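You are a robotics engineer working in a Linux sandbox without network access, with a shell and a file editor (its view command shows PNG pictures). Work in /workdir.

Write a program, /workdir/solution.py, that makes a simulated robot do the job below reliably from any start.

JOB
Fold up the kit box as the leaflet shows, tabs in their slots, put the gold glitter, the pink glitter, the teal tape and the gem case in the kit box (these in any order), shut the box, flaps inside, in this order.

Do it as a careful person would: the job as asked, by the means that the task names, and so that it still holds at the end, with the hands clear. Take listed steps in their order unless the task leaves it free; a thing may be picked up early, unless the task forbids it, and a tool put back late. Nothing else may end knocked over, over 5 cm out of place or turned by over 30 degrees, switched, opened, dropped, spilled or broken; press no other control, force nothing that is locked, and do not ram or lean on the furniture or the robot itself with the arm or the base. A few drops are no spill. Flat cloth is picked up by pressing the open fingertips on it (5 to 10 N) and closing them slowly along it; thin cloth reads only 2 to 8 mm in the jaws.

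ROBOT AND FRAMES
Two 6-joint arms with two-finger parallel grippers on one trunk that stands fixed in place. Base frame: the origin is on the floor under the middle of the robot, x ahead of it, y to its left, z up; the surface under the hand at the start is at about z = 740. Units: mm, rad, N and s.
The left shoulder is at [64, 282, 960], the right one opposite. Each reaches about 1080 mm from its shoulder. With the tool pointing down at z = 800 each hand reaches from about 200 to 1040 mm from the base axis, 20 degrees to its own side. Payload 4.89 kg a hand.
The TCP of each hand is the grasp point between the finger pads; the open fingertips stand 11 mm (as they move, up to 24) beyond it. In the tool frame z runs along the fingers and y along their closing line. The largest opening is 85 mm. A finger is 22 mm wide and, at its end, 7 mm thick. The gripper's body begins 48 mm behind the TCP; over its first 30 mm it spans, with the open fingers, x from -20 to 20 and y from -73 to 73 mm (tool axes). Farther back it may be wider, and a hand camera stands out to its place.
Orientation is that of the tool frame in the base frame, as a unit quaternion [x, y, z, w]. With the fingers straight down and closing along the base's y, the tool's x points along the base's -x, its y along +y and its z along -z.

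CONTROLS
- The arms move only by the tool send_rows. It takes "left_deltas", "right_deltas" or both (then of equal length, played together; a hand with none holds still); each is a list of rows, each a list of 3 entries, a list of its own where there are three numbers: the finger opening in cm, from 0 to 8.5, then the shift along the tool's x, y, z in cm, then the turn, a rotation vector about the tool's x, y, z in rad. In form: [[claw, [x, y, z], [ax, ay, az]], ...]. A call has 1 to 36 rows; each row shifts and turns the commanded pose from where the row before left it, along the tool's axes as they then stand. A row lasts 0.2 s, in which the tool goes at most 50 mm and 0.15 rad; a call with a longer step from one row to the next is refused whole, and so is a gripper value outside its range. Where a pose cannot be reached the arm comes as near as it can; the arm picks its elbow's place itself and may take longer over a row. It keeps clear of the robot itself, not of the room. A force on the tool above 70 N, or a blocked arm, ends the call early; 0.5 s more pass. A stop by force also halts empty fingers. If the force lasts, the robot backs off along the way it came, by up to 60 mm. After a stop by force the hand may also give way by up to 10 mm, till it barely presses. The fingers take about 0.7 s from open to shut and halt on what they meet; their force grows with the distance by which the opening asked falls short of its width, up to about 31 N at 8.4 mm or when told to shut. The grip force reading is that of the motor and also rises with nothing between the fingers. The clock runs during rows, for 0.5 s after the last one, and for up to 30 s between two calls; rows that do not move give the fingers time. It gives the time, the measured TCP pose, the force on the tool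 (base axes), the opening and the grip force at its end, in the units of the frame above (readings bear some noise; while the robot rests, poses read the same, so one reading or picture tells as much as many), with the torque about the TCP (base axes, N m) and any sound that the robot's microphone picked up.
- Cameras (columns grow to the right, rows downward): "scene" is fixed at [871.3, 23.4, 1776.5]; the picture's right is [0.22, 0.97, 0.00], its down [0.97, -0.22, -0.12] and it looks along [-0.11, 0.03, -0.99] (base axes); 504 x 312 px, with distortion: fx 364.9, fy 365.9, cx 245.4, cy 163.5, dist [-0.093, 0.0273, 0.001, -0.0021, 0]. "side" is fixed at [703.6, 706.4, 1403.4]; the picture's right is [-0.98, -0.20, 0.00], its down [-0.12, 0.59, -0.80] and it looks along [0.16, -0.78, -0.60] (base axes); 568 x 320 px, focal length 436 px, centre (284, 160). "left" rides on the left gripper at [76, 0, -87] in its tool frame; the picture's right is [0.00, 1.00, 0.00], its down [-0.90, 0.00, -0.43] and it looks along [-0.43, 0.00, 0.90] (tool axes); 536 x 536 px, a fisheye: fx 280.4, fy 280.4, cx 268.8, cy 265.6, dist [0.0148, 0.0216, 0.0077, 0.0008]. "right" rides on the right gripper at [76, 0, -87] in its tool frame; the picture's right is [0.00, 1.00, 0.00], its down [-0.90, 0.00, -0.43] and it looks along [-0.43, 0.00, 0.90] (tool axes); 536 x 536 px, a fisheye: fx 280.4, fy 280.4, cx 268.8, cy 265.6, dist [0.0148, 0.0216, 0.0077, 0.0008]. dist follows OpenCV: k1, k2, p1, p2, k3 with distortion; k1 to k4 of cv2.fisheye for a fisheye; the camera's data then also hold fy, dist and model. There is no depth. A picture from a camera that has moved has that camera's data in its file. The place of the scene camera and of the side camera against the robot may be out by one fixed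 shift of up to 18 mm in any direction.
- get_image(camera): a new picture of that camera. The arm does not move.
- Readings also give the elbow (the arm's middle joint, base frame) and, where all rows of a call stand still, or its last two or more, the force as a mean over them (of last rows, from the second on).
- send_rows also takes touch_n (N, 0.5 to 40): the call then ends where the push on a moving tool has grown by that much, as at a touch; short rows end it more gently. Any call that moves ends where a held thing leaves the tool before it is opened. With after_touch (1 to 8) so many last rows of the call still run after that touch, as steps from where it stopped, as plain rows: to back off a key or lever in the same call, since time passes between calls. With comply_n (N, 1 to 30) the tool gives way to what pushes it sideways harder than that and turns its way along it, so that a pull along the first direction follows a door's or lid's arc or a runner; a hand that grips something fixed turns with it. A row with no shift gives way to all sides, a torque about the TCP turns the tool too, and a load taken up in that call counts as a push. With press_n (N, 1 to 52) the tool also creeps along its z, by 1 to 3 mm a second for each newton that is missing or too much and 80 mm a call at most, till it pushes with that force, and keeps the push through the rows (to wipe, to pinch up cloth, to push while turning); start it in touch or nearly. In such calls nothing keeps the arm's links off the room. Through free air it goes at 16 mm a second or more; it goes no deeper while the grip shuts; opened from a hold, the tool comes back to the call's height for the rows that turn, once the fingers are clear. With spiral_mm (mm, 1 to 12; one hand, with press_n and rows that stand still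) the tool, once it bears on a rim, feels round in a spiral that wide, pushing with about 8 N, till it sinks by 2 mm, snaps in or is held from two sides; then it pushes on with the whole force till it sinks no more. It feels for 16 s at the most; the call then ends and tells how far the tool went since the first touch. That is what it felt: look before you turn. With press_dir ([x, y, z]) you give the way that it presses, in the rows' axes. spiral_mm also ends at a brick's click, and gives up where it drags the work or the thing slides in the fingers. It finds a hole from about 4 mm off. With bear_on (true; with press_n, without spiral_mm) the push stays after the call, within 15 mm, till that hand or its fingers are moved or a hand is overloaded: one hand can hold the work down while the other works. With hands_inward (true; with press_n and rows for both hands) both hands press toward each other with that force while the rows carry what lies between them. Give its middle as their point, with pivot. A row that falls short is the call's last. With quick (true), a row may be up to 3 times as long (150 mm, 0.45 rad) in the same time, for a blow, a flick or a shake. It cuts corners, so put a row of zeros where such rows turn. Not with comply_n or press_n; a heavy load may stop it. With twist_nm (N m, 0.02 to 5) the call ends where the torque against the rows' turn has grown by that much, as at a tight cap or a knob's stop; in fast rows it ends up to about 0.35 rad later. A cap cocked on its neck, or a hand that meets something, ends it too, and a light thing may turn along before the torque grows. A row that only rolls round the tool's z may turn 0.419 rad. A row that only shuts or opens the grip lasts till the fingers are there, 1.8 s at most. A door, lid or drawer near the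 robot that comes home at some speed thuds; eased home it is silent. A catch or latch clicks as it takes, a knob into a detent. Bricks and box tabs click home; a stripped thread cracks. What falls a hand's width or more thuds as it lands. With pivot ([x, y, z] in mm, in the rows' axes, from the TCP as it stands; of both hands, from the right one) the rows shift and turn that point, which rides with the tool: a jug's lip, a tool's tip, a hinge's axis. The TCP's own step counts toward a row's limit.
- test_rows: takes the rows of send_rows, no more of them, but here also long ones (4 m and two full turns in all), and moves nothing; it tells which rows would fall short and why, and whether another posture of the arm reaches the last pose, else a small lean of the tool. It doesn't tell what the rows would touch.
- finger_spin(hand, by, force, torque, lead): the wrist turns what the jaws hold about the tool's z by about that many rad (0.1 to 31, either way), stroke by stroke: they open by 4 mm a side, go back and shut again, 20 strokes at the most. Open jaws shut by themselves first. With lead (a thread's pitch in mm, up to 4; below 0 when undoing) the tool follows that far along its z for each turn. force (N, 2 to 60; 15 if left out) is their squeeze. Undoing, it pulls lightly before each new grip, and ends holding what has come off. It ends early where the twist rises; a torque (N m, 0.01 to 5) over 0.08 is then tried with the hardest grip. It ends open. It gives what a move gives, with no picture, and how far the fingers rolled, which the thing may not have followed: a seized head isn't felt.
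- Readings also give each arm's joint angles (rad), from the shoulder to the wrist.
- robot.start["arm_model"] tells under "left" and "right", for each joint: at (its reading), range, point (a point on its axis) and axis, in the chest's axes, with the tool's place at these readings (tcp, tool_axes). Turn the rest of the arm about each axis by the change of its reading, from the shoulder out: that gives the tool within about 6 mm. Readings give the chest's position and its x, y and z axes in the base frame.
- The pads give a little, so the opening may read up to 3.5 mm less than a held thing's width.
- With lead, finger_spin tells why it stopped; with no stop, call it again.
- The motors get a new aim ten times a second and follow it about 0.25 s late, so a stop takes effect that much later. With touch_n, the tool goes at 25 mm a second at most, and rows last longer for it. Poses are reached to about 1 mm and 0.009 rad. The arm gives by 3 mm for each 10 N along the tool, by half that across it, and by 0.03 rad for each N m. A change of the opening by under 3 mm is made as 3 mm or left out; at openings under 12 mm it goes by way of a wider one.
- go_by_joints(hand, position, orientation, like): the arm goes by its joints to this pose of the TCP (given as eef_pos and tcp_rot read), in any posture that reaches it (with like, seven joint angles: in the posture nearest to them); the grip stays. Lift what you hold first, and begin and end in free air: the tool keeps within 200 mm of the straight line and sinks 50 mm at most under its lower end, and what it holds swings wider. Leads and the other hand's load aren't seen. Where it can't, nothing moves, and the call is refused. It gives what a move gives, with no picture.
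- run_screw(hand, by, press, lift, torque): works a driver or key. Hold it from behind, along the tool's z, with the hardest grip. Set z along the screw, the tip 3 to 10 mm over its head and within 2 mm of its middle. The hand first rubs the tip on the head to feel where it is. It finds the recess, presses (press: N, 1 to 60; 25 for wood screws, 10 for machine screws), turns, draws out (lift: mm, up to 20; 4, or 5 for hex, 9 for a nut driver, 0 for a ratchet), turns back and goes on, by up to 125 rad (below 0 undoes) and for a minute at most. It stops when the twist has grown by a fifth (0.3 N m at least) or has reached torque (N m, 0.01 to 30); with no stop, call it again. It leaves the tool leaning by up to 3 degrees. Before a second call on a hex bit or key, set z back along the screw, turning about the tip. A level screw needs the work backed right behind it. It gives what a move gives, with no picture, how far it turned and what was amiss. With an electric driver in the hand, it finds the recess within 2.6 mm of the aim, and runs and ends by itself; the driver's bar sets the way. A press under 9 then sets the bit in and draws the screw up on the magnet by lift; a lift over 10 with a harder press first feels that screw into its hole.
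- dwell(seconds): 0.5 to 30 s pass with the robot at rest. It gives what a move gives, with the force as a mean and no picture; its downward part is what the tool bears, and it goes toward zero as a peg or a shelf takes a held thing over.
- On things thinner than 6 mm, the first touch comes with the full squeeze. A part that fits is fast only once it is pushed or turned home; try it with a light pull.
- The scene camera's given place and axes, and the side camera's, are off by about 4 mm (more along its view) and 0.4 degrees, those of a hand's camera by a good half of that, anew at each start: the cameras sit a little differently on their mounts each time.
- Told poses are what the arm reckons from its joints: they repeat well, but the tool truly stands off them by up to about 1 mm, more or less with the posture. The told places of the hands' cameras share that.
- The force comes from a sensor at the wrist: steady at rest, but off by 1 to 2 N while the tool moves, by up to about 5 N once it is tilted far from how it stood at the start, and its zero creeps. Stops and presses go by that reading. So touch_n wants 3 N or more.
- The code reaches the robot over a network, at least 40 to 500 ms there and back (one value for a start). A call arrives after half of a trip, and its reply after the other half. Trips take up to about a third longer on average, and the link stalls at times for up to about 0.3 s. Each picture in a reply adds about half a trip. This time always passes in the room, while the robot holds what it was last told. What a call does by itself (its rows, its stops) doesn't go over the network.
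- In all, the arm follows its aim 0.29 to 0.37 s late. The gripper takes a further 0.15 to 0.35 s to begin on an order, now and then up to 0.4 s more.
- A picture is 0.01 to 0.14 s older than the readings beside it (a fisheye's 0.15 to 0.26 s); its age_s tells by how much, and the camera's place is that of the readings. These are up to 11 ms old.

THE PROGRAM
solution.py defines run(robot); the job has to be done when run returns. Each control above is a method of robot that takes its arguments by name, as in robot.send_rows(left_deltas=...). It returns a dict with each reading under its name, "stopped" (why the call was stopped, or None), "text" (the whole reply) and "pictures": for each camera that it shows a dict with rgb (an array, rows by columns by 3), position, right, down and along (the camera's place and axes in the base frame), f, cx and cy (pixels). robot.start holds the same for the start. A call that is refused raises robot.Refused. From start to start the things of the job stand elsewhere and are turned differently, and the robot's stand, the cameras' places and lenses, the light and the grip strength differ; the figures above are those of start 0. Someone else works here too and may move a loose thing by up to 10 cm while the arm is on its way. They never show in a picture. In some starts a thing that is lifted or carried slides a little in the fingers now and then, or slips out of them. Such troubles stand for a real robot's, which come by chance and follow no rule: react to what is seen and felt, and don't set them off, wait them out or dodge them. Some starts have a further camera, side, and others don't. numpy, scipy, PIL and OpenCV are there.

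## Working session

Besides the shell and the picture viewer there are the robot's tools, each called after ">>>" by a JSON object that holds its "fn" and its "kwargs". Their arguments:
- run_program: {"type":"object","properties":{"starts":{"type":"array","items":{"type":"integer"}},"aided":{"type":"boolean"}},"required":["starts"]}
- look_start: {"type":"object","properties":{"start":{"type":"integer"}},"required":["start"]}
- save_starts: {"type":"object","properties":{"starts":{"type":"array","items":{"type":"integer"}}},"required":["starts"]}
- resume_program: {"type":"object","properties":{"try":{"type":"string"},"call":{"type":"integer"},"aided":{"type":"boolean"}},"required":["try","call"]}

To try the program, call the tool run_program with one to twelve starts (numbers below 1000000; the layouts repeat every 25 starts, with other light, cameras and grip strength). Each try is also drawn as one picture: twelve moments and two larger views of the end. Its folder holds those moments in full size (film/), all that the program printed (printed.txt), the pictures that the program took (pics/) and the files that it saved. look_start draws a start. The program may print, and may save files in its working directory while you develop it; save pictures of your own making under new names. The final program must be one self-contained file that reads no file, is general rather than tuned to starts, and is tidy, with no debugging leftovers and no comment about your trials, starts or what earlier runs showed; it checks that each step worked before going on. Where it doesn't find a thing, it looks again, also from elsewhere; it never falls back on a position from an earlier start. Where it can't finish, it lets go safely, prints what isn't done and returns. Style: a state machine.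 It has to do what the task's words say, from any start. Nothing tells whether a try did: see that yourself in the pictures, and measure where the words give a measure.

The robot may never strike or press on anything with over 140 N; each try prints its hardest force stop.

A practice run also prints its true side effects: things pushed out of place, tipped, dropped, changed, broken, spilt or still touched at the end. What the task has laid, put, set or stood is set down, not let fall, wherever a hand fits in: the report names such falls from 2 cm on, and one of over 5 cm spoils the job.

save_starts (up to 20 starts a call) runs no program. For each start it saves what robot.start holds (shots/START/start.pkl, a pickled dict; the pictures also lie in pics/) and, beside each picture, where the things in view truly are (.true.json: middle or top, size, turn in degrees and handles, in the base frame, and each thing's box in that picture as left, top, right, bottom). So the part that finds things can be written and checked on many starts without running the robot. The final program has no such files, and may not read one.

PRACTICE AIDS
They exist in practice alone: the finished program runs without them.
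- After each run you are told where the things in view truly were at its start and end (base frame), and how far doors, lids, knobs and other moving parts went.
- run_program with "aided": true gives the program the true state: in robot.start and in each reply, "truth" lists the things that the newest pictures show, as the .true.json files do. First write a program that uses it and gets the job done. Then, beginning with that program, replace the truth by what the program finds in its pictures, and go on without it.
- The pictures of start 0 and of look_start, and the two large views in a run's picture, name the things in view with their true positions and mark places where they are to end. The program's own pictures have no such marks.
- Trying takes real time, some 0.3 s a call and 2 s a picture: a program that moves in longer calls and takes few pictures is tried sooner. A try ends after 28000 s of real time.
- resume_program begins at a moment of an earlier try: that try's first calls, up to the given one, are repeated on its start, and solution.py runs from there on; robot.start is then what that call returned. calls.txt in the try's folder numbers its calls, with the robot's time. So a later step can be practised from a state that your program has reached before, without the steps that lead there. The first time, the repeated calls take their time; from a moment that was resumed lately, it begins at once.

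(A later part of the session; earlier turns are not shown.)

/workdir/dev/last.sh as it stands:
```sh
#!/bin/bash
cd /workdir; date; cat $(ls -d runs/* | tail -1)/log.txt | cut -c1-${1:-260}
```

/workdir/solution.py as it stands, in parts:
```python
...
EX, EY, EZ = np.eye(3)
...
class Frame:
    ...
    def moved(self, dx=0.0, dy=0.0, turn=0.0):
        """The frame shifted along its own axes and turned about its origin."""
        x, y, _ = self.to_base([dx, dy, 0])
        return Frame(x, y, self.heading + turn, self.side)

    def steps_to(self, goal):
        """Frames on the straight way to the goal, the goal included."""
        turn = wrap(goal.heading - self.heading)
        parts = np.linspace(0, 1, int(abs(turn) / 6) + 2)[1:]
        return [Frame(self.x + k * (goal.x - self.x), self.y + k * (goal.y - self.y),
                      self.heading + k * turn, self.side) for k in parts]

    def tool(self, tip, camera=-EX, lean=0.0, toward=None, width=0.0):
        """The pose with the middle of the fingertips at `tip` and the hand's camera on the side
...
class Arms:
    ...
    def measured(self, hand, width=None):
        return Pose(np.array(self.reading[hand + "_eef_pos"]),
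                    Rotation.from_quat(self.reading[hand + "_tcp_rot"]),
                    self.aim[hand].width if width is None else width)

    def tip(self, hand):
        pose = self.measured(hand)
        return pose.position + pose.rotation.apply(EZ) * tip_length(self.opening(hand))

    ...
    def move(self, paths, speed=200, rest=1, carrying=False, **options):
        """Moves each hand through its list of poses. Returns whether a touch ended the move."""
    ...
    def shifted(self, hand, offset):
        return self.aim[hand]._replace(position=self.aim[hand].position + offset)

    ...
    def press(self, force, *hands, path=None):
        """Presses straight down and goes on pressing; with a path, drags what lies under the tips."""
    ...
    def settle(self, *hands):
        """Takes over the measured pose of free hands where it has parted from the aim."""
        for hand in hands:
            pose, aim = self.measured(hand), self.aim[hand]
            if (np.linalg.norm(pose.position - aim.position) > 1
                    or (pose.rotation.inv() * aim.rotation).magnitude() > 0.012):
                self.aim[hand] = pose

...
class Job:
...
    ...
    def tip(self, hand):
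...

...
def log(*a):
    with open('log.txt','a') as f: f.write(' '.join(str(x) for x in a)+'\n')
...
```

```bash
            panels[paired(kind, end)] = Panel(
                paired(parent, end) if parent == "side" else parent or "floor",
                (end * hinge[0], hinge[1]), outward * [end, 1, 1],
                [(end * x, y) for x, y in outline])
    return panels


def paired(kind, end):
    return ("near " if end == NEAR else "far ") + kind


PANELS = blank_panels()

# length, width and height, and the place in the box; the pots go in first, in the middle
Thing = namedtuple("Thing", "length width height place")
THINGS = {
    "gold glitter": Thing(38, 38, 20, (0, -24)),
    "pink glitter": Thing(38, 38, 20, (0, 26)),
    "teal tape": Thing(42, 42, 18, (50, 2)),
    "gem case": Thing(50, 34, 18, (-50, 2)),
}
BOARD = 8.0  # height of the board that the things stand on
E
cat > e_job.py <<'E'


# ----------------------------------------------------------------------------------------- the job

class Job:
    """The states of the job. Each does one step and returns the name of the next state."""

    def __init__(self, robot):
        self.robot = robot
        self.arms = Arms(robot)
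        self.eyes = Eyes()
        self.box = self.front = self.rear = self.work_x = self.roomy_x = self.board = None
        self.folds = dict.fromkeys(PANELS, 0.0)
        self.packed = []

    # -- looking

    def park_pose(self, hand):
        return BASE.tool([self.work_x - 90, 340 * HANDS[hand], 200])

    def look(self, **expected):
        """Takes both hands over the box and finds it and its folds again."""
        arms = self.arms
        flat_lid = self.folds["back wall"] < 15
        middle = self.box.to_base([0, 45 if flat_lid else 20, 0])
        height = 165 if flat_lid else 215
        poses = {}
        for hand, side in HANDS.items():
            views = (BASE.tool([middle[0] - 10 - back, middle[1] + side * (110 + back / 2), height])
                     for back in range(0, 400, 10))
            poses[hand] = [next(view for view in views if arms.reaches(hand, view))]
        arms.move(poses, rest=2)
        arms.settle(*HANDS)
        self.pictures = [arms.picture(hand) for hand in HANDS]
        self.box, self.folds = self.eyes.find_box(self.pictures, self.box, self.folds)

    def tip(self, hand):
        return self.box.from_base(self.arms.tip(hand))

    def push(self, hand):
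        return self.arms.force(hand) @ self.box.axes

    # -- holding and moving the box

    def pin(self, hand, x, y, force, lean, other):
        """One hand presses the card on the table while the other goes to the pose `other`."""
        camera = EY if hand == self.rear else -EY
        contact = 3 + FINGER * sin(lean)
        worker = self.front if hand == self.rear else self.rear
        self.arms.move({hand: [self.box.tool([x, y, 70], camera, lean)], worker: [other]})
        self.arms.lower({hand: [self.box.tool([x, y, contact + 3], camera, lean)]})
        self.arms.press(force, hand)

    def drag(self, hand, x):
        """The pinning hand draws the card along the table till the box stands at this x."""
        offset = EX * (x - self.box.x)
        self.arms.press(15, hand, path={hand: [self.arms.shifted(hand, offset)]})
        self.box = Frame(x, self.box.y, self.box.heading, self.box.side)

    def pinch_pose(self, box, height=25, width=0):
        return box.tool([0, -63, height])._replace(width=width)

    def pinch_front_wall(self, other):
        arms = self.arms
        arms.move({self.front: [self.pinch_pose(self.box, 70, 34)], self.rear: [other]})
        arms.lower({self.front: [self.pinch_pose(self.box, 25, 34)]})
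        arms.grip(0, self.front)
        if not 6 < arms.opening(self.front) < 13:
            raise Trouble("the front wall is not between the fingers")

    def carry(self, goal):
        """Slides the box by its pinched front wall."""
        path = [self.pinch_pose(step, 25.5) for step in self.box.steps_to(goal)]
        self.arms.move({self.front: path + [self.pinch_pose(goal)]}, speed=70, carrying=True)
        self.box = goal

    def release_front_wall(self):
        self.arms.grip(34, self.front)
        self.arms.rise(80, self.front)

    def work_place(self, x=None):
        """Where both hands reach all of the box: lengthwise across the robot's front."""
        side = self.box.side
        return Frame(x or self.work_x, -105 * side, 90 * side, side)

    # -- folding

    def edge_pose(self, hinge, outward, camera, radius, height):
        """The flat side of the shut fingers stands `radius` outside the crease."""
        return self.box.tool(np.array([*hinge, height]) + outward * (radius + FINGER + 1), camera)

    def lift_edge(self, hand, hinge, outward, length, camera, top):
        """Breaks a crease by pushing on the panel's edge and taking it up by friction.
        The box's frame is moved to where the edge was felt."""
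        arms = self.arms

        def at(radius, height):
            return self.edge_pose(hinge, outward, camera, radius, height)

        arms.move({hand: [at(length + 9, 70)]})
        arms.lower({hand: [at(length + 9, 6)]})
        arms.settle(hand)
        free = self.push(hand)
        on_table = arms.move({hand: [at(length + 9, -4)]}, speed=8, rest=0, touch_n=3)
        level = self.tip(hand)[2] - 0.6 if on_table else 0.2
        radius = length - 4
        arms.move({hand: [at(length + 9, level), at(radius, level)]}, speed=25)
        for _ in range(6):
            load = (self.push(hand) - free) @ outward
            if load > 15.5:
                break
            radius -= min(5, (17 - load) / 1.7)
            arms.move({hand: [at(radius, level)]}, speed=25)
        else:
            raise Trouble("the panel's edge was not felt")
        felt = (self.tip(hand)[:2] - hinge) @ outward[:2] - FINGER - 1
        arc = [at(radius - length * (1 - cos(angle)) - 2.5 * min(1, angle / 25),
                  level + 0.6 + (length - (length - radius) / 4) * sin(angle))
               for angle in np.linspace(0, top, 7)[1:]]
        arms.move({hand: arc}, speed=25)
        lifted = (self.push(hand) - free) @ outward > 4
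        arms.move({hand: [at(length + 9, length * sin(top)), at(length + 9, level + 2)]}, speed=100)
        if not lifted:
            raise Trouble("the panel slid off the fingers")
        self.box = self.box.moved(*(outward[:2] * (felt - length)))

    def fold_panel(self, hand, name, along, length, camera, bend, seconds):
        """Lifts a panel and bends it past upright, so that it springs back to where it belongs."""
        arms, outward = self.arms, PANELS[name].outward
        hinge = np.array(PANELS[name].hinge) + np.abs(outward[1::-1]) * along
        if self.folds[name] < 12:
            self.lift_edge(hand, hinge, outward, length, camera, 32)
        else:
            arms.move({hand: [self.edge_pose(hinge, outward, camera, length + 9, 70)]})
            arms.lower({hand: [self.edge_pose(hinge, outward, camera, length + 9, 3)]})

        def at(angle):
            if angle < 90:
                overlap = np.interp(angle, [11, 45, 90], [length * sin(11) - 1, 10, 10.5])
                radius = length * cos(angle) - np.interp(angle, [30, 60], [4, 0])
                height = length * sin(angle) - overlap
            else:
                radius = (length - 12) * cos(angle)
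                height = 1.5 + (length - 12) * sin(angle) - 1.5 * cos(angle)
            return self.edge_pose(hinge, outward, camera, radius + 1.5 * sin(angle) - 1, height)

        arms.move({hand: [at(a) for a in np.linspace(11, bend, int(bend / 9) + 1)]}, speed=45)
        arms.wait(seconds)
        arms.move({hand: [at(a) for a in np.linspace(bend, 70, 6)[1:]]}, speed=100, rest=0)
        arms.move({hand: [arms.shifted(hand, self.box.axes @ (15 * outward + 60 * EZ))]})

    def ear_pose(self, end, row, angle, lean, gap=0.0, height=18):
        """The shut fingers stand against the outside of an ear; row is -1 in front, 1 at the back."""
        along = np.array([-end * sin(angle), row * cos(angle), 0])
        normal = np.array([end * cos(angle), row * sin(angle), 0])
        corner = np.clip(3 * normal, -1, 1) * [FINGER, 8, 0]
        tip = [end * 86.5, row * 63.2, height] + 42 * along + (1.5 + gap) * normal + corner
        return self.box.tool(tip, lean=lean, toward=row * EY)

    def fold_ear(self, hand, end, row, bend, lean):
        arms = self.arms
        arms.move({hand: [self.ear_pose(end, row, 0, lean, 22, 75)]})
        arms.lower({hand: [self.ear_pose(end, row, 0, lean, 22)]})
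        arms.move({hand: [self.ear_pose(end, row, a, lean) for a in np.linspace(0, bend, 16)]},
                  speed=50)
        arms.wait(8)
        arms.move({hand: [self.ear_pose(end, row, a, lean) for a in np.linspace(bend, 65, 6)[1:]]},
                  speed=100, rest=0)
        arms.rise(80, hand)

    def unfolded(self, kind, least):
        return [end for end in (NEAR, FAR) if self.folds[paired(kind, end)] < least]

    # -- the states

    def survey(self):
        """Finds the flat blank and the things, and chooses where to work."""
        arms = self.arms
        arms.move({hand: [BASE.tool([560, 330 * side, 260], width=85)]
                   for hand, side in HANDS.items()}, rest=2)
        pictures = [arms.picture(camera) for camera in ("scene", *HANDS)]
        box = self.eyes.search_blank(pictures)
        spots = [self.eyes.find_thing(pictures, name) for name in THINGS]
        if box is None or any(spot is None for spot in spots):
            raise Trouble("the blank and the four things are not all in sight")
        side = 1 if sin(box.heading) > 0 else -1
        self.box = Frame(box.x, box.y, box.heading, side)
        self.front, self.rear = ("right", "left") if side == 1 else ("left", "right")
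        places = np.array([spot.place for spot in spots])
        self.board = (places.mean(0), np.linalg.svd(places - places.mean(0))[2][0])
        self.work_x = min(745, places[:, 0].min() - 205)
        self.roomy_x = min(820, places[:, 0].min() - 178)
        self.look()
        return "lay_blank"

    def lay_blank(self):
        """Both hands slide the blank to the work place, with table to spare on its near side."""
        arms, goal = self.arms, self.work_place(self.roomy_x)
        spots = {self.front: -147, self.rear: 200}
        arms.move({hand: [self.box.tool([0, y, 40])] for hand, y in spots.items()})
        arms.lower({hand: [self.box.tool([0, y, 6])] for hand, y in spots.items()})
        arms.press(10, *spots)
        arms.press(10, *spots, path={hand: [step.tool([0, y, self.tip(hand)[2]])
                                            for step in self.box.steps_to(goal)]
                                     for hand, y in spots.items()})
        arms.rise(50, *spots)
        self.box = goal
        self.look()
        return "fold_sides"

    def fold_sides(self):
        for end in self.unfolded("side", 70)[:1]:
            name = paired("side", end)
            self.pin(self.rear, -18 * end, 15, 40, 30, self.box.tool([100 * end, -60, 110]))
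            self.fold_panel(self.front, name, -5, 50, -EX, 147, 10)
            if end == NEAR:
                self.drag(self.rear, self.work_x)
            self.arms.rise(100, self.rear)
            self.folds[name] = 83
            self.look()
        return "fold_sides" if self.unfolded("side", 70) else "fold_front_ears"

    def fold_front_ears(self):
        ends = self.unfolded("front ear", 70)
        self.pin(self.rear, 0, 45, 25, 30, self.ear_pose(ends[0], -1, 0, 0, 22, 90))
        for end in ends:
            self.fold_ear(self.front, end, -1, 150, 0)
            self.folds[paired("front ear", end)] = 86
        self.arms.rise(100, self.rear)
        self.look()
        return "fold_front_ears" if self.unfolded("front ear", 70) else "fold_front_wall"

    def fold_front_wall(self):
        """Raises the front wall against the ears, rolls the inner wall over them and presses
        its tabs into the slots."""
        arms, front, rear = self.arms, self.front, self.rear
        self.pin(rear, 0, 45, 25, 30, self.box.tool([0, -190, 90], -EY))
        if self.folds["front wall"] < 15:
            self.lift_edge(front, (0, -120), -EY, 50.5, -EY, 50)
            self.box = self.box.moved(dy=-1)
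            sweep = [(-66.5 - radius * cos(angle), min(72, radius * sin(angle) - 12))
                     for angle, radius in zip(range(10, 90, 10), (99, 96, 94, 93, 92, 92, 92, 92))]
            arms.move({front: [self.box.tool([0, y - FINGER, z], -EY)
                               for y, z in sweep + [(-52.5, 72)]]}, speed=45)
            arms.move({front: [self.box.tool([0, -155, 72], -EY)]}, speed=100, rest=0)

        def astride(y, height, width):
            """y: the inner face of the finger that leads into the box."""
            return self.box.tool([-40, y - width / 2, height], width=width)

        arms.move({front: [astride(-150, 72, 44)]})
        arms.move({front: [astride(-70, 76, 44)]}, speed=60, rest=0)
        arms.move({front: [astride(*step) for step in ((-50, 74, 44), (-38, 66, 44), (-32, 55, 44))]},
                  speed=40)
        for step in (-34, 42, 38), (-38, 30, 32), (-44, 20, 25), (-50, 14, 19), (-57, 13, 12):
            arms.move({front: [astride(*step)]}, speed=25, rest=2)
        arms.grip(0, front)
        if not 6 < arms.opening(front) < 13:
            raise Trouble("the doubled front wall is not between the fingers")

        wall = self.tip(front)[1]
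        arms.rise(95, rear)
        arms.move({rear: [self.box.tool([55, 30, 85], EY, 30), self.box.tool([55, wall - 5, 75], EY, 30)]})
        arms.lower({rear: [self.box.tool([55, wall - 5, 64], EY, 30)]})
        arms.clicks = 0
        arms.press(32, rear)
        arms.grip(14, front)
        if arms.clicks < 2:
            arms.press(45, rear)
        arms.rise(110, rear)
        self.release_front_wall()
        if arms.clicks < 2:
            raise Trouble("the tabs did not click into their slots")
        for name in ("front wall", "wall top", "inner wall", *(
                paired(kind, end) for kind in ("side", "front ear") for end in (NEAR, FAR))):
            self.folds[name] = 90
        self.look()
        return "fold_back_ears"

    def fold_back_ears(self):
        self.pinch_front_wall(self.box.tool([60, 170, 110]))
        self.carry(self.work_place())
        for end in self.unfolded("back ear", 78)[::-1]:
            self.fold_ear(self.rear, end, 1, 155, 15)
            self.folds[paired("back ear", end)] = 90
        self.release_front_wall()
        self.look()
        return "fold_back_ears" if self.unfolded("back ear", 78) else "fold_wings"

    def fold_wings(self):
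        """The wings are set a little past upright, so that they find their own way into the box."""
        for end in self.unfolded("wing", 80)[-1:]:
            name = paired("wing", end)
            self.pin(self.front, 0, 160, 40, 20, self.box.tool([130 * end, 235, 110]))
            self.fold_panel(self.rear, name, 198, 43.5, -EX, 160, 10)
            if end == FAR:
                self.drag(self.front, self.roomy_x)
            self.arms.rise(110, self.front)
            self.folds[name] = 94
            self.look()
        return "fold_wings" if self.unfolded("wing", 80) else "fold_flap"

    def fold_flap(self):
        """The flap is creased only lightly: its spring is what keeps the lid shut."""
        self.pin(self.front, 0, 160, 40, 20, self.box.tool([0, 303, 100], EY))
        self.fold_panel(self.rear, "flap", 0, 42.4, EY, 115, 0.5)
        self.arms.rise(110, self.front)
        self.folds["flap"] = 60
        self.look()
        return "fold_flap" if self.folds["flap"] < 40 else "raise_back_wall"

    def raise_back_wall(self):
        """Raises the back wall against its ears, then turns the open lid out of the arms' way."""
        arms, rear = self.arms, self.rear

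        def by_wing(angle, width=0, above=0):
            tip = [-81, 66.5 + 125 * cos(angle) - (17 + above) * sin(angle),
                   1.5 + 125 * sin(angle) + (17 + above) * cos(angle)]
            return self.box.tool(tip, EY, 20 - angle)._replace(width=width)

        def behind_lid(angle):
            return self.box.tool([0, 77.5 + 174.5 * cos(angle), max(3, 174 * sin(angle) - 22)], EY)

        self.pinch_front_wall(self.box.tool([-40, 220, 150], EY))
        self.carry(self.work_place())
        if self.folds["back wall"] < 12:
            arms.move({rear: [by_wing(0, 30, 45)]})
            arms.lower({rear: [by_wing(0, 30)]})
            arms.grip(0, rear)
            if arms.opening(rear) < 1:
                raise Trouble("the wing is not between the fingers")
            arms.move({rear: [by_wing(a) for a in (10, 20, 30, 40, 30, 20)]}, speed=60)
            arms.grip(30, rear)
        arms.rise(140, rear)
        arms.move({rear: [self.box.tool([0, 280, 140], EY), self.box.tool([0, 280, 50], EY)]})
        arms.lower({rear: [self.box.tool([0, 280, 12], EY)]})
        arms.move({rear: [behind_lid(a) for a in np.linspace(12, 93, 10)]}, speed=60)
        arms.wait(3)
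        arms.move({rear: [behind_lid(a) for a in np.linspace(85, 35, 6)]
                   + [self.box.tool([0, 270, 130], EY)]}, speed=100, rest=0)
        arms.move({rear: [self.park_pose(rear)]})
        self.folds["back wall"] = 50
        self.carry(Frame(self.work_x, 0, 180, self.box.side))
        self.release_front_wall()
        self.arms.rise(215, self.front)
        self.look()
        return "pack" if self.folds["back wall"] > 30 else "raise_back_wall"

    def choose_grasp(self, thing, spot):
        """The hand, the least lean and the side to lean to with which the thing can be reached."""
        middle, along = self.board
        across = np.array([-along[1], along[0]])
        on_board = abs((spot.place - middle) @ across) < 30 and abs((spot.place - middle) @ along) < 170
        support = BOARD if on_board else 0.0
        closing, span, depth = along, thing.length, thing.width
        if thing.length != thing.width:
            closing = np.array([cos(spot.heading), sin(spot.heading)])
            if abs(closing @ along) < cos(45):
                closing, span, depth = np.array([-closing[1], closing[0]]), depth, span
        back = np.array([closing[1], -closing[0], 0]) * (-1 if closing[1] > 0 else 1)
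        for lean in range(10, 56, 2):
            height = 2 + FINGER * sin(lean)
            beyond = (14 - height) * sin(lean) / cos(lean)
            pose = BASE.tool(np.array([*spot.place, support + height]) - beyond * back, back, lean,
                             width=span)
            hand = min(HANDS, key=lambda h: self.arms.stretch(h, pose))
            if self.arms.stretch(hand, pose) < self.arms.MAX_STRETCH - 8:
                return Grasp(hand, pose, lean, depth / 2, (depth / 2 - beyond, -height))
        raise Trouble("a thing lies out of reach")

    def place_pose(self, thing, grasp, above):
        """The hand stands more upright in the box than at the grasp, so the thing comes down on its
        far edge and then tips flat."""
        if thing.place[0] == 0:
            back = EY
        else:
            back = EX * np.sign(self.box.axes[1, 0]) * HANDS[grasp.hand]
        lean = max(0, grasp.lean - 28)
        tilt, (ahead, up) = grasp.lean - lean, grasp.edge
        ahead, up = ahead * cos(tilt) + up * sin(tilt), up * cos(tilt) - ahead * sin(tilt)
        tip = np.array([*thing.place, 3 - up + above]) - (grasp.radius - ahead) * back
        return self.box.tool(tip, back, lean, width=grasp.pose.width)

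    def pack(self):
        """Puts the next thing in the box."""
        arms = self.arms
        name = next(name for name in THINGS if name not in self.packed)
        thing = THINGS[name]
        spot = self.eyes.find_thing([arms.picture("scene")] + self.pictures, name)

        def backed(grasp, distance, width):
            pose = grasp.pose
            return Pose(pose.position - pose.rotation.apply(EZ) * distance / cos(grasp.lean),
                        pose.rotation, width)

        grasp = self.choose_grasp(thing, spot)
        hand = grasp.hand
        other = next(h for h in HANDS if h != hand)
        arms.move({hand: [backed(grasp, 130, 70), backed(grasp, 70, 70)],
                   other: [self.park_pose(other)]}, rest=2)
        spot = self.eyes.find_thing([arms.picture(hand)], name)
        grasp = self.choose_grasp(thing, spot)._replace(hand=hand)
        span = grasp.pose.width
        arms.move({hand: [backed(grasp, 35, span + 18)]})
        arms.settle(hand)
        arms.lower({hand: [backed(grasp, 0, span + 18)]})
        arms.grip(span - 9, hand)
        if abs(arms.opening(hand) - span) > 5:
            raise Trouble(f"the {name} is not between the fingers")

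        def placing(above):
            return self.place_pose(thing, grasp, above)._replace(width=span - 9)

        arms.move({hand: [backed(grasp, 60, span - 9), placing(66)]}, speed=120, carrying=True)
        arms.move({hand: [placing(-4)]}, touch_n=4, carrying=True, rest=0)
        arms.grip(span + 8, hand)
        arms.rise(215, hand)
        self.packed.append(name)
        self.look()
        return "pack" if len(self.packed) < len(THINGS) else "shut_lid"

    def shut_lid(self):
        """The rear hand brings the lid down, the front hand pushes the flap in behind the wall."""
        arms, front, rear = self.arms, self.front, self.rear
        self.pinch_front_wall(self.park_pose(rear))
        self.carry(self.work_place())
        self.release_front_wall()
        box, wide = self.box, 80

        def corner_at(y, z, lean=15):
            """The leading corners of the front hand's fingers are at (y, z)."""
            return box.tool([0, y - FINGER * cos(lean), z - FINGER * sin(lean)], -EY, lean, width=40)

        def finger_at(y, z):
            """The rear hand's leading fingertip is at (y, z)."""
            reach = wide / 2 + 7
            return box.tool([0, y + reach * cos(42), z - reach * sin(42)], -EX, 42, EY, wide)

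        def on_back(angle):
            return finger_at(66.5 + 155 * cos(angle) + 1.5 * sin(angle),
                             1.5 + 155 * sin(angle) - 1.5 * cos(angle))

        def on_lid(angle, radius):
            return finger_at(66.5 - radius * sin(angle) + 1.5 * cos(angle),
                             51.5 + radius * cos(angle) + 1.5 * sin(angle))

        def clamp(angle):
            """One finger is on the lid, the other behind the back wall."""
            lean = np.degrees(np.arccos((1.8 * cos(angle) - 10.5 * sin(angle) - 1.5) / wide)) - angle
            return box.tool([0, 68.3 - wide / 2 * cos(lean), 41 + wide / 2 * sin(lean)],
                            -EX, lean, EY, wide)

        arms.move({front: [corner_at(-70, 100, 45), corner_at(-47.4, 74, 45)],
                   rear: [finger_at(250, 150), on_back(30)]})
        arms.settle(front, rear)
        arms.press(12, front)
        arms.move({rear: [on_back(a) for a in (45, 60, 75, 88)]
                   + [on_lid(10, 100), on_lid(25, 95), on_lid(40, 90), clamp(54)]}, speed=55)
        arms.move({front: [arms.shifted(front, 9 * EZ)]})
        arms.move({front: [arms.shifted(front, box.axes @ [0, -60, 5])]})
        arms.settle(front)
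        arms.move({rear: [clamp(62)]}, speed=30)
        arms.move({front: [corner_at(-105, 105), corner_at(-78, 112)]})
        arms.move({front: [corner_at(y, z) for y, z in ((-68, 96), (-62, 88), (-56, 83), (-48, 80))]},
                  speed=30)
        arms.move({rear: [clamp(66), clamp(70), clamp(76)],
                   front: [corner_at(-48, 73), corner_at(-48, 67), corner_at(-52, 62)]}, speed=20)
        arms.move({front: [corner_at(-90, 70)]}, speed=50)
        arms.move({rear: [clamp(82), clamp(91)]}, speed=20)
        arms.wait(15)
        arms.move({rear: [arms.shifted(rear, box.axes @ [0, 10, 70])]}, speed=80)
        self.folds.update({"back wall": 88, "lid": 92, "flap": 88})
        self.look()
        return "done"


Grasp = namedtuple("Grasp", "hand pose lean radius edge")


def run(robot):
    job = Job(robot)
    state = "survey"
    while state != "done":
        state = getattr(job, state)()
E
cat > d_truth.py <<'E'

Spot = namedtuple("Spot", "place heading")
class Eyes:
    def search_blank(s,pictures):
        return true_box(1)
    def find_box(s,pictures,box,folds):
        b=true_box(box.side); f=dict(folds); f.update(true_folds(b)); return b,f
    def find_thing(s,pictures,name):
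        t=TRUTH[name]; return Spot(np.array(t['centre'][:2]),t['yaw'])
E
cat > z_debug.py <<'E'

# ---- debug layer
import sys, json, traceback
TRUTH={}; JOB=[None]; CALL=[0]; FRESH={}
SH={'front wall':'FW','wall top':'WT','inner wall':'IW','back wall':'BW','lid':'LID','flap':'FL','side':'S','front ear':'FE','back ear':'BE','wing':'W'}
def short(n):
    return n[0]+SH[n.split(' ',1)[1]] if n.startswith(('near','far')) else SH.get(n,n)
def log(*a):
    with open('log.txt','a') as f: f.write(' '.join(str(x) for x in a)+'\n')
def true_box(side):
    b=TRUTH['kit box']; yaw=b['yaw']
    for n in('kit box front wall','kit box wall top','kit box inner wall','kit box back wall','kit box lid'):
        if n in TRUTH and FRESH[n]==FRESH['kit box'] and abs(b.get('tilt',0))<2:
            a=TRUTH[n]['axis']; y2=np.degrees(np.arctan2(a[1],a[0])); yaw+=((y2-yaw+90)%180-90)/2; break
    return Frame(b['centre'][0],b['centre'][1],yaw+90,side)
def true_folds(b):
    o={}
    for n,t in TRUTH.items():
        if 'now' in t and n.startswith('kit box'):
            k=n[8:].replace('lid flap','flap').replace('lid wing','wing')
            k=k.replace('left','near' if b.side==1 else 'far').replace('right','far' if b.side==1 else 'near')
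            o[k]=t['now']
    return o
class Spy:
    def __init__(s,r): s.r=r; s.start=r.start; s.Refused=r.Refused; s.take(r.start); s.last=r.start; s.seen={}
    def take(s,r):
        for t in r.get('truth',[]): TRUTH[t['name']]=t; FRESH[t['name']]=CALL[0]
    def get_image(s,**k):
        CALL[0]+=1; r=s.r.get_image(**k); s.take(r); j=JOB[0]
        with open('looks.jsonl','a') as f:
            f.write(json.dumps(dict(call=CALL[0],camera=k['camera'],where=s.where(),truth=TRUTH,fresh=FRESH,side=j.box.side if j.box else 0,folds={a:float(b) for a,b in j.folds.items()},prior=[float(v) for v in(j.box.x,j.box.y,j.box.heading)] if j.box else None,packed=list(j.packed)))+'\n')
        return r
    def where(s):
        fs=[f for f in traceback.extract_stack() if f.name not in('send','move','where','note','send_rows','dwell','get_image','picture','run','_run','<listcomp>','<module>','traced')]
        fs=[f for f in fs if f.filename==fs[-1].filename]
        return '/'.join(f.name for f in fs[-2:])+f':{fs[-1].lineno}'
    def send_rows(s,**k): return s.note(s.r.send_rows(**k),k)
    def dwell(s,**k): return s.note(s.r.dwell(**k),k)
    def note(s,r,k):
        CALL[0]+=1; s.take(r); j=JOB[0]; b=j.box or BASE; o=[]
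        for h in HANDS:
            p=np.array(r[h+'_eef_pos']); w=r[h+'_width']; q=b.from_base(p+Rotation.from_quat(r[h+'_tcp_rot']).apply(EZ)*tip_length(w)); f=np.array(r[h+'_contact_force'])@b.axes
            if h+'_deltas' in k or np.linalg.norm(f)>5 or 'seconds' in k:
                o.append(f"{'F' if h==j.front else 'L' if h==j.rear else h[0]}({q[0]:.0f},{q[1]:.0f},{q[2]:.1f})"+(f"f({f[0]:.0f},{f[1]:.0f},{f[2]:.0f})" if np.linalg.norm(f)>2 else '')+(f"w{w:.1f}" if w>.5 else ''))
        if 'kit box' in TRUTH and j.box:
            t=true_box(b.side); c=b.from_base(t.origin); o.append(f"|{c[0]:.0f},{c[1]:.0f},{wrap(t.heading-b.heading):.0f}"+(f" t{TRUTH['kit box']['tilt']}" if TRUTH['kit box'].get('tilt') else ''))
            now={short(n):v for n,v in true_folds(b).items()}
            for n in THINGS:
                if n in TRUTH:
                    if np.linalg.norm(np.array(TRUTH[n]['centre'])-s.seen.get(n,0))>2.5:
                        if n in s.seen: o.append(n[:4]+str(np.round(t.from_base(TRUTH[n]['centre'])).astype(int).tolist()).replace(' ','')+f"t{TRUTH[n].get('tilt',0)}")
                        s.seen[n]=np.array(TRUTH[n]['centre'])
            for n,v in now.items():
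                if abs(v-s.seen.get(n,0))>2.5: o.append(f"{n}={v:.0f}"); s.seen[n]=v
        if r['stopped']: o.append('TOUCH' if 'as much as' in r['stopped'] else 'STOP '+r['stopped'][:70])
        o+=[l for l in r['text'].split('\n') if not l.startswith(('left','right','chest','time','stopped','stops so'))]
        log(f"{CALL[0]} {s.where()}",*o); s.last=r
        return r
def snapshot(job,state):
    d={k:getattr(job,k) for k in('front','rear','work_x','roomy_x','folds','packed')}
    d.update(state=state,call=CALL[0],box=job.box and [job.box.x,job.box.y,job.box.heading,job.box.side],board=job.board and [list(v) for v in job.board],truth=TRUTH)
    with open('states.jsonl','a') as f: f.write(json.dumps(d,default=float)+'\n')
    log(f"== {state} after call {CALL[0]} t={job.arms.reading['time']:.0f}")
_init=Job.__init__
def init(s,robot):
    JOB[0]=s; _init(s,robot)
    if RESUME:
        d=RESUME; CALL[0]=d['call']
        for k in('front','rear','work_x','roomy_x','folds','packed'): setattr(s,k,d[k])
        for k,v in d['truth'].items(): TRUTH.setdefault(k,v); FRESH.setdefault(k,-1)
        s.box=Frame(*d['box']); s.board=tuple(np.array(v) for v in d['board'])
        for h in HANDS: s.arms.aim[h]=s.arms.aim[h]._replace(width=0)
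        s.survey=lambda:(s.look(),d['state'])[1]
Job.__init__=init
def traced(name):
    f=getattr(Job,name)
    def traced(s):
        snapshot(s,name)
        if name==STOP_AT: raise SystemExit
        try: return f(s)
        except Trouble as e: log('!! TROUBLE',name,e); raise
    setattr(Job,name,traced)
for _n in dir(Job):
    if _n in('survey','lay_blank','raise_back_wall','pack','shut_lid','tuck_flap','inspect','recover','roll_inner_wall','turn_box') or (_n.startswith('fold_') and _n not in('fold_ear','fold_panel')): traced(_n)
_run=run
def run(robot):
    try: _run(Spy(robot))
    except SystemExit: log('stopped as asked')
    except Exception: log(traceback.format_exc()[-900:])
    log('== end',JOB[0].arms.reading['time'])
E
cat > mk.py <<'E'
#!/usr/bin/env python3
# mk.py truth|eyes|final [run state [nth]] [stop=state]
import sys,json,subprocess,glob
a=[x for x in sys.argv[1:] if not x.startswith('stop=')]; stop=[x[5:] for x in sys.argv if x.startswith('stop=')]
R=lambda f:open('/workdir/src/'+f).read()
s=R('a_base.py')+R('b_arms.py')+R('c_model.py')+R('d_truth.py' if a[0]=='truth' else 'd_eyes.py')+R('e_job.py')
if a[0]!='final':
    res=None
    if len(a)>1:
        d=glob.glob(f'/workdir/runs/{a[1]}_*')[0]
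        res=[x for x in map(json.loads,open(d+'/states.jsonl')) if x['state']==a[2]][int(a[3]) if len(a)>3 else 0]
        print('resume',d.split('/')[-1],'call',res['call']-2)
        res['call']-=2
    s+=f"\nRESUME={res!r}\nSTOP_AT={(stop or [None])[0]!r}\n"+R('z_debug.py')
    if a[0]=='eyes': s+=R('z_eyes.py')
open('/workdir/solution.py','w').write(s); compile(s,'s','exec'); subprocess.call('date')
E
chmod +x mk.py; ./mk.py truth; python3 -c "
import json;d=json.load(open('/workdir/shots/0/pics/000_scene.true.json'))
for t in d['things'][:7]: print(t)"
```

```text
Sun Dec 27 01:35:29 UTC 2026
{'name': 'kit box', 'centre': [772.0, -138.0, 741.0], 'size': [173.0, 133.0, 3.0], 'yaw': -3.0, 'tilt': 0, 'foot_top_z': [740.0, 743.0], 'box': [156, 149, 212, 218]}
{'name': 'gold glitter', 'centre': [981.0, 127.0, 758.0], 'size': [38.0, 38.0, 20.0], 'yaw': -88.0, 'tilt': 0, 'foot_top_z': [748.0, 768.0], 'box': [284, 228, 299, 243]}
{'name': 'kit box inside', 'top': [772.0, -136.0, 743.0], 'size': [146.0, 96.0], 'yaw': -3.0}
{'name': 'pink glitter', 'centre': [986.0, -23.0, 758.0], 'size': [38.0, 38.0, 20.0], 'yaw': -88.0, 'tilt': 0, 'foot_top_z': [748.0, 768.0], 'box': [232, 242, 246, 257]}
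{'name': 'teal tape', 'centre': [983.0, 52.0, 757.0], 'size': [42.0, 42.0, 18.0], 'yaw': -88.0, 'tilt': 0, 'foot_top_z': [748.0, 766.0], 'box': [258, 235, 273, 251]}
{'name': 'gem case', 'centre': [988.0, -103.0, 757.0], 'size': [50.0, 34.0, 18.0], 'yaw': -88.0, 'tilt': 0, 'foot_top_z': [748.0, 766.0], 'box': [201, 248, 221, 266]}
{'name': 'kit box left front ear', 'centre': [656.0, -225.0, 741.0], 'handles': [[665.0, -248.0, 741.0]], 'moves': 'turns', 'axis': [-1.0, 0.05, 0.0], 'pivot': [657.0, -195.0, 741.0], 'now': -0.0, 'shut_open': [90.0, 0.0], 'box': [136, 141, 157, 160]}
```

>>> {"fn": "run_program", "kwargs": {"starts": [1], "aided": true}}

```text
start 1: the program ran to its end; ended at 81 s after 39 calls; force stops 0; side effects: kb box is still touched; picture: runs/028_start1/film.png
truly, at the start (base frame, mm): kit box middle [773.0, -92.0, 741.0], turned 168.0 degrees; gold glitter middle [987.0, 189.0, 758.0], turned -94.0 degrees; kit box inside top [773.0, -94.0, 743.0], turned 168.0 degrees; pink glitter middle [976.0, 40.0, 758.0], turned -94.0 degrees; teal tape middle [981.0, 114.0, 757.0], turned -94.0 degrees; gem case middle [970.0, -40.0, 757.0], turned -94.0 degrees; kit box right lid wing middle [637.0, -249.0, 741.0], turned to 0.0 degrees (shut 90.0, open 0.0); kit box right back ear middle [645.0, -159.0, 741.0], turned to 0.0 degrees (shut 90.0, open 0.0); kit box lid middle [736.0, -267.0, 741.0], turned to -0.0 degrees (shut 90.0, open 0.0); kit box right side middle [664.0, -69.0, 741.0], turned to -0.0 degrees (shut 90.0, open 0.0); kit box back wall middle [754.0, -182.0, 741.0], turned to -0.0 degrees (shut 90.0, open 0.0); kit box lid flap middle [720.0, -347.0, 741.0], turned to 0.0 degrees (shut 90.0, open 0.0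); kit box right front ear middle [683.0, 21.0, 741.0], turned to -0.0 degrees (shut 90.0, open 0.0); kit box left lid wing middle [834.0, -290.0, 741.0], turned to 0.0 degrees (shut 90.0, open 0.0); kit box left back ear middle [863.0, -204.0, 741.0], turned to 0.0 degrees (shut 90.0, open 0.0); kit box front wall middle [792.0, -2.0, 741.0], turned to -0.0 degrees (shut 90.0, open 0.0)
truly, at the end (base frame, mm): kit box middle [755.0, 39.0, 741.0], turned 176.0 degrees; gold glitter middle [988.0, 189.0, 758.0], turned -94.0 degrees; kit box inside top [755.0, 37.0, 743.0], turned 176.0 degrees; pink glitter middle [977.0, 39.0, 758.0], turned -94.0 degrees; teal tape middle [982.0, 114.0, 757.0], turned -94.0 degrees; gem case middle [971.0, -40.0, 757.0], turned -94.0 degrees; kit box back wall middle [749.0, -53.0, 741.0], turned to 0.2 degrees (shut 90.0, open 0.0); kit box right side middle [666.0, 45.0, 766.0], turned to 83.2 degrees (shut 90.0, open 0.0); kit box right back ear middle [659.0, -46.0, 766.0], turned to -0.5 degrees (shut 90.0, open 0.0); kit box left side middle [867.0, 31.0, 742.0], turned to 0.5 degrees (shut 90.0, open 0.0); kit box front wall middle [762.0, 131.0, 742.0], turned to 0.2 degrees (shut 90.0, open 0.0); kit box left front ear middle [873.0, 123.0, 742.0], turned to 0.4 degrees (shut 90.0, open 0.0); goods board middle [980.0, 74.0, 744.0], turned -94.0 degrees; kit box right front ear middle [672.0, 138.0, 766.0], turned to -0.5 degrees (shut 90.0, open 0.0); kit box left back ear middle [860.0, -60.0, 742.0], turned to 0.4 degrees (shut 90.0, open 0.0); kit box wall top middle [764.0, 159.0, 742.0], turned to -0.0 degrees (shut 90.0, open 0.0)
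truly, parts that move: kit box right lid wing turns from 90 (shut) to 0 (open) degrees: 0 at the start, 0 to 0.5 on the way, 0.5 at the end; kit box right back ear turns from 90 (shut) to 0 (open) degrees: 0 at the start, -13.8 to 0.1 on the way, -0.5 at the end; kit box lid turns from 90 (shut) to 0 (open) degrees: -0 at the start, -0.2 to -0 on the way, -0.1 at the end; kit box right side turns from 90 (shut) to 0 (open) degrees: -0 at the start, -0 to 141.2 on the way, 83.2 at the end; kit box back wall turns from 90 (shut) to 0 (open) degrees: -0 at the start, -0 to 0.2 on the way, 0.2 at the end; kit box lid flap turns from 90 (shut) to 0 (open) degrees: 0 at the start, 0 to 0.4 on the way, 0.4 at the end; kit box right front ear turns from 90 (shut) to 0 (open) degrees: -0 at the start, -13.8 to 0.1 on the way, -0.5 at the end; kit box left lid wing turns from 90 (shut) to 0 (open) degrees: 0 at the start, 0 to 0.3 on the way, 0.3 at the end
```

```bash
/workdir/dev/last.sh 170
```

```text
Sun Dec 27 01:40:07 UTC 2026
== survey after call 0 t=0
1 survey:475 l(560,330,260.2)w85.3 r(560,-330,259.7)w85.3
5 survey/look:328 F(-33,-60,164.3) L(13,155,164.1) |0,0,0
== lay_blank after call 7 t=6
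8 lay_blank:496 F(0,-147,39.8) L(1,200,40.9) |0,0,0
9 lay_blank/lower:193 F(0,-146,5.4) L(1,200,6.5) |0,0,0
10 lay_blank/press:208 F(0,-146,2.6)f(-3,-1,10) L(1,200,2.0)f(-2,1,10) |0,0,0
11 lay_blank/press:206 F(-52,-339,-0.3)f(2,6,10) L(20,-1,1.9)f(-1,4,10) |2,-134,6
12 lay_blank/rise:215 F(-53,-340,45.7) L(19,-2,46.0) |2,-134,6
13 lay_blank/look:328 F(-10,-64,164.3) L(-9,155,165.0) |11,66,-6
== fold_sides after call 15 t=20
16 fold_sides/pin:346 F(-100,-59,110.2) L(19,16,69.7) |0,0,0
17 pin/lower:193 L(18,16,10.2) |0,0,0
18 pin/press:208 L(19,16,6.6)f(-8,2,38) |0,0,0
19 fold_panel/lift_edge:396 F(-157,-5,70.8) L(19,16,6.6)f(-8,0,39) |0,0,0
20 lift_edge/lower:193 F(-158,-5,6.1) L(19,16,6.6)f(-8,-0,39) |0,0,0
21 fold_panel/lift_edge:400 F(-157,-5,-0.2) L(19,16,6.6)f(-7,-0,39) |0,0,0 TOUCH
22 fold_panel/lift_edge:403 F(-147,-5,-0.3)f(-6,-0,4) L(19,16,6.6)f(-7,-0,39) |0,0,0
23 fold_panel/lift_edge:409 F(-145,-6,-0.0)f(-15,-1,5) L(21,16,6.8)f(-1,-0,39) |2,-0,-0
24 fold_panel/lift_edge:409 F(-145,-6,-0.0)f(-17,-1,6) L(21,16,6.8)f(-0,-1,38) |2,-0,-0
25 fold_panel/lift_edge:416 F(-135,-6,25.0)f(-21,-4,7) L(23,16,6.6)f(6,-2,39) |5,0,-0 nS=30
26 fold_panel/lift_edge:418 F(-158,-5,0.8) L(23,16,6.6)f(4,-1,40) |5,0,-0 nS=9
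27 fold_sides/fold_panel:443 F(-68,-5,26.0)f(-7,-0,7) L(20,16,6.6)f(5,-1,40) |1,0,-0 nBE=-11 nS=140 nFE=-11
28 fold_panel/wait:228 F(-67,-5,25.5)f(-5,-1,6) L(20,16,6.6)f(5,-1,39) |1,0,-0 nBE=-14 nFE=-14
29 fold_sides/fold_panel:445 F(-116,-6,36.6) L(20,16,6.6)f(4,-1,40) |1,0,-0 nBE=-0 nS=84 nFE=-0
30 fold_sides/fold_panel:446 F(-132,-5,96.4) L(20,16,6.6)f(4,-1,40) |1,0,-0
31 drag/press:206 L(-42,23,6.9)f(9,-0,16) |-50,5,2
32 fold_sides/rise:215 L(16,15,90.1)f(2,-1,-1) |10,-1,2
33 fold_sides/look:328 F(-21,-64,164.9) L(2,156,164.9) |10,-1,2
== fold_sides after call 35 t=70
36 fold_sides/pin:346 F(99,-60,109.0) L(-18,16,69.5) |0,0,0
37 pin/lower:193 L(-18,15,11.3) |0,0,0
38 pin/press:208 L(-17,15,6.8)f(-9,2,40) |0,0,0
39 fold_panel/lift_edge:396 F(142,-18,79.2) L(-17,15,6.8)f(-6,1,40) |0,0,0
!! TROUBLE fold_sides out of reach
Traceback (most recent call last):
  File "solution.py", line 870, in run
    try: _run(Spy(robot))
         ~~~~^^^^^^^^^^^^
  File "solution.py", line 780, in run
    state = getattr(job, state)()
  File "solution.py", line 863, in traced
    try: return f(s)
                ~^^^
  File "solution.py", line 511, in fold_sides
    self.fold_panel(self.front, name, -5, 50, -EX, 147, 10)
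    ~~~~~~~~~~~~~~~^^^^^^^^^^^^^^^^^^^^^^^^^^^^^^^^^^^^^^^^
  File "solution.py", line 428, in fold_panel
    self.lift_edge(hand, hinge, outward, length, camera, 32)
    ~~~~~~~~~~~~~~^^^^^^^^^^^^^^^^^^^^^^^^^^^^^^^^^^^^^^^^^^
  File "solution.py", line 396, in lift_edge
    arms.move({hand: [at(length + 9, 70)]})
    ~~~~~~~~~^^^^^^^^^^^^^^^^^^^^^^^^^^^^^^
  File "solution.py", line 182, in move
    raise Trouble(stop)
<run_path>.Trouble: out of reach

== end 80.6
```

```bash
cd /workdir/src; ./mk.py truth 028 lay_blank; cat >> ../solution.py <<'E'
def lay_blank(self):
    arms=self.arms
    for N,v,w,dy,dx,tn,mode in((10,25,0,-60,0,0,0),(25,60,0,60,0,0,0),(25,25,0,-60,0,0,0),(15,60,40,60,0,0,0),(15,60,0,-60,0,0,1),(15,150,0,60,0,0,1),(20,40,0,0,-30,10,1)):
        self.box=true_box(self.box.side); goal=self.box.moved(dx,dy,tn); log('--',N,v,w,dy,dx,tn,mode)
        spots = {self.front: -92, self.rear: 180}
        arms.move({hand: [self.box.tool([0, y, 6],width=w)] for hand, y in spots.items()},speed=50,rest=3)
        if mode==0:
            arms.press(N, *spots)
            arms.move({hand: [step.tool([0, y, self.tip(hand)[2]],width=w) for step in self.box.steps_to(goal)] for hand, y in spots.items()},speed=v,press_n=N)
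            for h in spots: arms.aim[h]=arms.measured(h)
        else:
            z=3-N/2.3
            arms.move({hand: [self.box.tool([0, y, z],width=w)] for hand, y in spots.items()},speed=20)
            arms.move({hand: [step.tool([0, y, z],width=w) for step in self.box.steps_to(goal)] for hand, y in spots.items()},speed=v)
        arms.move({h:[arms.shifted(h,EZ*25)] for h in spots}); arms.settle(*spots)
    return 'done'
Job.lay_blank=lay_blank
E
```

```text
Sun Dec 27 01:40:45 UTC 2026
resume 028_start1 call 5
```

>>> {"fn": "resume_program", "kwargs": {"try": "028_start1", "call": 5, "aided": true}}

```text
start 1: the program ran to its end; ended at 60 s after 32 calls; force stops 0; side effects: none; picture: runs/029_start1/film.png
truly, at the start (base frame, mm): kit box middle [773.0, -92.0, 741.0], turned 168.0 degrees; gold glitter middle [987.0, 189.0, 758.0], turned -94.0 degrees; kit box inside top [773.0, -94.0, 743.0], turned 168.0 degrees; pink glitter middle [976.0, 40.0, 758.0], turned -94.0 degrees; teal tape middle [981.0, 114.0, 757.0], turned -94.0 degrees; gem case middle [970.0, -40.0, 757.0], turned -94.0 degrees; kit box right lid wing middle [637.0, -249.0, 741.0], turned to 0.0 degrees (shut 90.0, open 0.0); kit box right back ear middle [645.0, -159.0, 741.0], turned to 0.0 degrees (shut 90.0, open 0.0); kit box lid middle [736.0, -267.0, 741.0], turned to -0.0 degrees (shut 90.0, open 0.0); kit box right side middle [664.0, -69.0, 741.0], turned to -0.0 degrees (shut 90.0, open 0.0); kit box back wall middle [754.0, -182.0, 741.0], turned to -0.0 degrees (shut 90.0, open 0.0); kit box lid flap middle [720.0, -347.0, 741.0], turned to 0.0 degrees (shut 90.0, open 0.0); kit box right front ear middle [683.0, 21.0, 741.0],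 turned to -0.0 degrees (shut 90.0, open 0.0); kit box left lid wing middle [834.0, -290.0, 741.0], turned to 0.0 degrees (shut 90.0, open 0.0); kit box left back ear middle [863.0, -204.0, 741.0], turned to 0.0 degrees (shut 90.0, open 0.0); kit box front wall middle [792.0, -2.0, 741.0], turned to -0.0 degrees (shut 90.0, open 0.0)
truly, at the end (base frame, mm): kit box middle [785.0, -67.0, 742.0], turned 170.0 degrees; gold glitter middle [988.0, 189.0, 758.0], turned -93.0 degrees; kit box inside top [784.0, -69.0, 743.0], turned 170.0 degrees; pink glitter middle [978.0, 40.0, 758.0], turned -94.0 degrees; teal tape middle [983.0, 115.0, 757.0], turned -93.0 degrees; gem case middle [974.0, -40.0, 757.0], turned -93.0 degrees; kit box lid middle [754.0, -242.0, 741.0], turned to 0.1 degrees (shut 90.0, open 0.0); kit box front wall middle [801.0, 24.0, 741.0], turned to 0.0 degrees (shut 90.0, open 0.0); kit box wall top middle [806.0, 51.0, 742.0], turned to 0.9 degrees (shut 90.0, open 0.0); kit box inner wall middle [810.0, 79.0, 742.0], turned to -0.0 degrees (shut 90.0, open 0.0); kit box right front ear middle [691.0, 44.0, 742.0], turned to 0.2 degrees (shut 90.0, open 0.0); kit box lid flap middle [739.0, -323.0, 742.0], turned to 0.6 degrees (shut 90.0, open 0.0); kit box back wall middle [769.0, -157.0, 742.0], turned to -0.1 degrees (shut 90.0, open 0.0); kit box left lid wing middle [852.0, -263.0, 742.0], turned to 0.5 degrees (shut 90.0, open 0.0); kit box right lid wing middle [654.0, -228.0, 742.0], turned to 0.6 degrees (shut 90.0, open 0.0); kit box right side middle [675.0, -47.0, 742.0], turned to 0.2 degrees (shut 90.0, open 0.0)
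truly, parts that move: kit box right lid wing turns from 90 (shut) to 0 (open) degrees: 0 at the start, 0 to 0.6 on the way, 0.6 at the end; kit box right back ear turns from 90 (shut) to 0 (open) degrees: 0 at the start, 0 to 0 on the way, 0 at the end; kit box lid turns from 90 (shut) to 0 (open) degrees: -0 at the start, -0 to 0.2 on the way, 0.1 at the end; kit box right side turns from 90 (shut) to 0 (open) degrees: -0 at the start, -0 to 0.2 on the way, 0.2 at the end; kit box back wall turns from 90 (shut) to 0 (open) degrees: -0 at the start, -0.3 to -0 on the way, -0.1 at the end; kit box lid flap turns from 90 (shut) to 0 (open) degrees: 0 at the start, 0 to 0.6 on the way, 0.6 at the end; kit box right front ear turns from 90 (shut) to 0 (open) degrees: -0 at the start, -0 to 0.2 on the way, 0.2 at the end; kit box left lid wing turns from 90 (shut) to 0 (open) degrees: 0 at the start, 0 to 0.5 on the way, 0.5 at the end
```

```bash
/workdir/dev/last.sh 170
```

```text
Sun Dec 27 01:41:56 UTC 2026
6 <lambda>/look:328 F(-33,-60,165.7) L(14,154,165.4) |0,0,0
-- 10 25 0 -60 0 0 0
9 lay_blank:879 F(0,-92,5.3) L(1,181,5.3) |0,0,0
10 lay_blank/press:208 F(0,-92,2.6)f(-3,-1,10) L(1,181,2.1)f(-2,1,9) |0,0,0
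11 lay_blank:882 F(1,-148,2.6)f(-0,5,10) L(0,121,2.0)f(-1,4,10) |2,-44,0
12 lay_blank:888 F(0,-151,22.2) L(-1,119,22.0) |2,-45,0
-- 25 60 0 60 0 0 0
13 lay_blank:879 F(-0,-92,6.4) L(1,180,6.2) |0,0,0
14 lay_blank/press:208 F(-0,-92,2.2)f(-7,-2,25) L(1,180,1.5)f(-6,2,24) |0,0,0
15 lay_blank:882 F(3,-36,2.3)f(-1,-10,24) L(1,236,1.8)f(-1,-8,24) |3,44,0
16 lay_blank:888 F(0,-32,12.5) L(0,239,13.5) |3,45,0
-- 25 25 0 -60 0 0 0
17 lay_blank:879 F(0,-92,5.5) L(0,180,6.7) |0,0,0
18 lay_blank/press:208 F(0,-92,2.2)f(-7,-2,25) L(0,180,1.6)f(-6,1,24) |0,0,0
19 lay_blank:882 F(2,-147,2.3)f(1,8,25) L(3,125,1.9)f(-1,13,26) |3,-55,0
20 lay_blank:888 F(1,-151,11.3) L(-0,120,13.9) |1,-57,0
-- 15 60 40 60 0 0 0
21 lay_blank:879 F(-1,-92,6.7)w40.0 L(-0,180,6.7)w40.0 |0,0,0
22 lay_blank/press:208 F(-1,-92,2.4)f(-5,-1,14)w41.2 L(0,180,2.1)f(-3,2,15)w41.2 |0,0,0
23 lay_blank:882 F(2,-35,2.3)f(1,-6,15)w42.3 L(1,238,1.7)f(-2,-6,15)w42.0 |3,30,0
24 lay_blank:888 F(0,-32,18.2)w39.7 L(0,240,18.7)w39.1 |3,31,0 STOP stopped in row 2 (left hand): the held thing left the tool; the comman
25 lay_blank:888 F(2,-36,27.1)w39.7 L(1,238,26.0)w39.1 |3,31,0
-- 15 60 0 -60 0 0 1
26 lay_blank:879 F(-0,-92,6.1) L(0,180,5.7) |0,0,0
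27 lay_blank:886 F(-0,-92,2.7)f(-3,-1,10) L(0,180,1.8)f(-3,1,12) |0,0,0
28 lay_blank:887 F(0,-150,2.6)f(-1,4,10) L(1,121,1.9)f(-0,4,11) |1,-44,0 gem [176,-22,17]t0
29 lay_blank:888 F(-0,-152,21.2) L(1,120,21.2) |1,-44,0
-- 15 150 0 60 0 0 1
30 lay_blank:879 F(-0,-92,5.8) L(0,180,5.6) |0,0,0
31 lay_blank:886 F(0,-92,2.4)f(-3,-1,10) L(1,180,1.8)f(-3,1,12) |0,0,0
32 lay_blank:887 F(0,-34,2.5)f(-1,-6,12) L(1,238,1.9)f(-0,-3,10) |2,43,0
33 lay_blank:888 F(-0,-31,21.4) L(0,240,21.3) |2,44,0
-- 20 40 0 0 -30 10 1
34 lay_blank:879 F(-0,-92,6.2) L(1,180,6.1) |0,0,0
35 lay_blank:886 F(0,-92,2.3)f(-5,-1,16) L(1,180,1.8)f(-5,1,16) |0,0,0
36 lay_blank:887 F(-42,-91,2.5)f(7,-1,13) L(2,178,1.8)f(-4,2,17) |-4,-1,2
37 lay_blank:888 F(-46,-91,19.0) L(1,177,18.8) |-4,-1,2
== end 60.4
```

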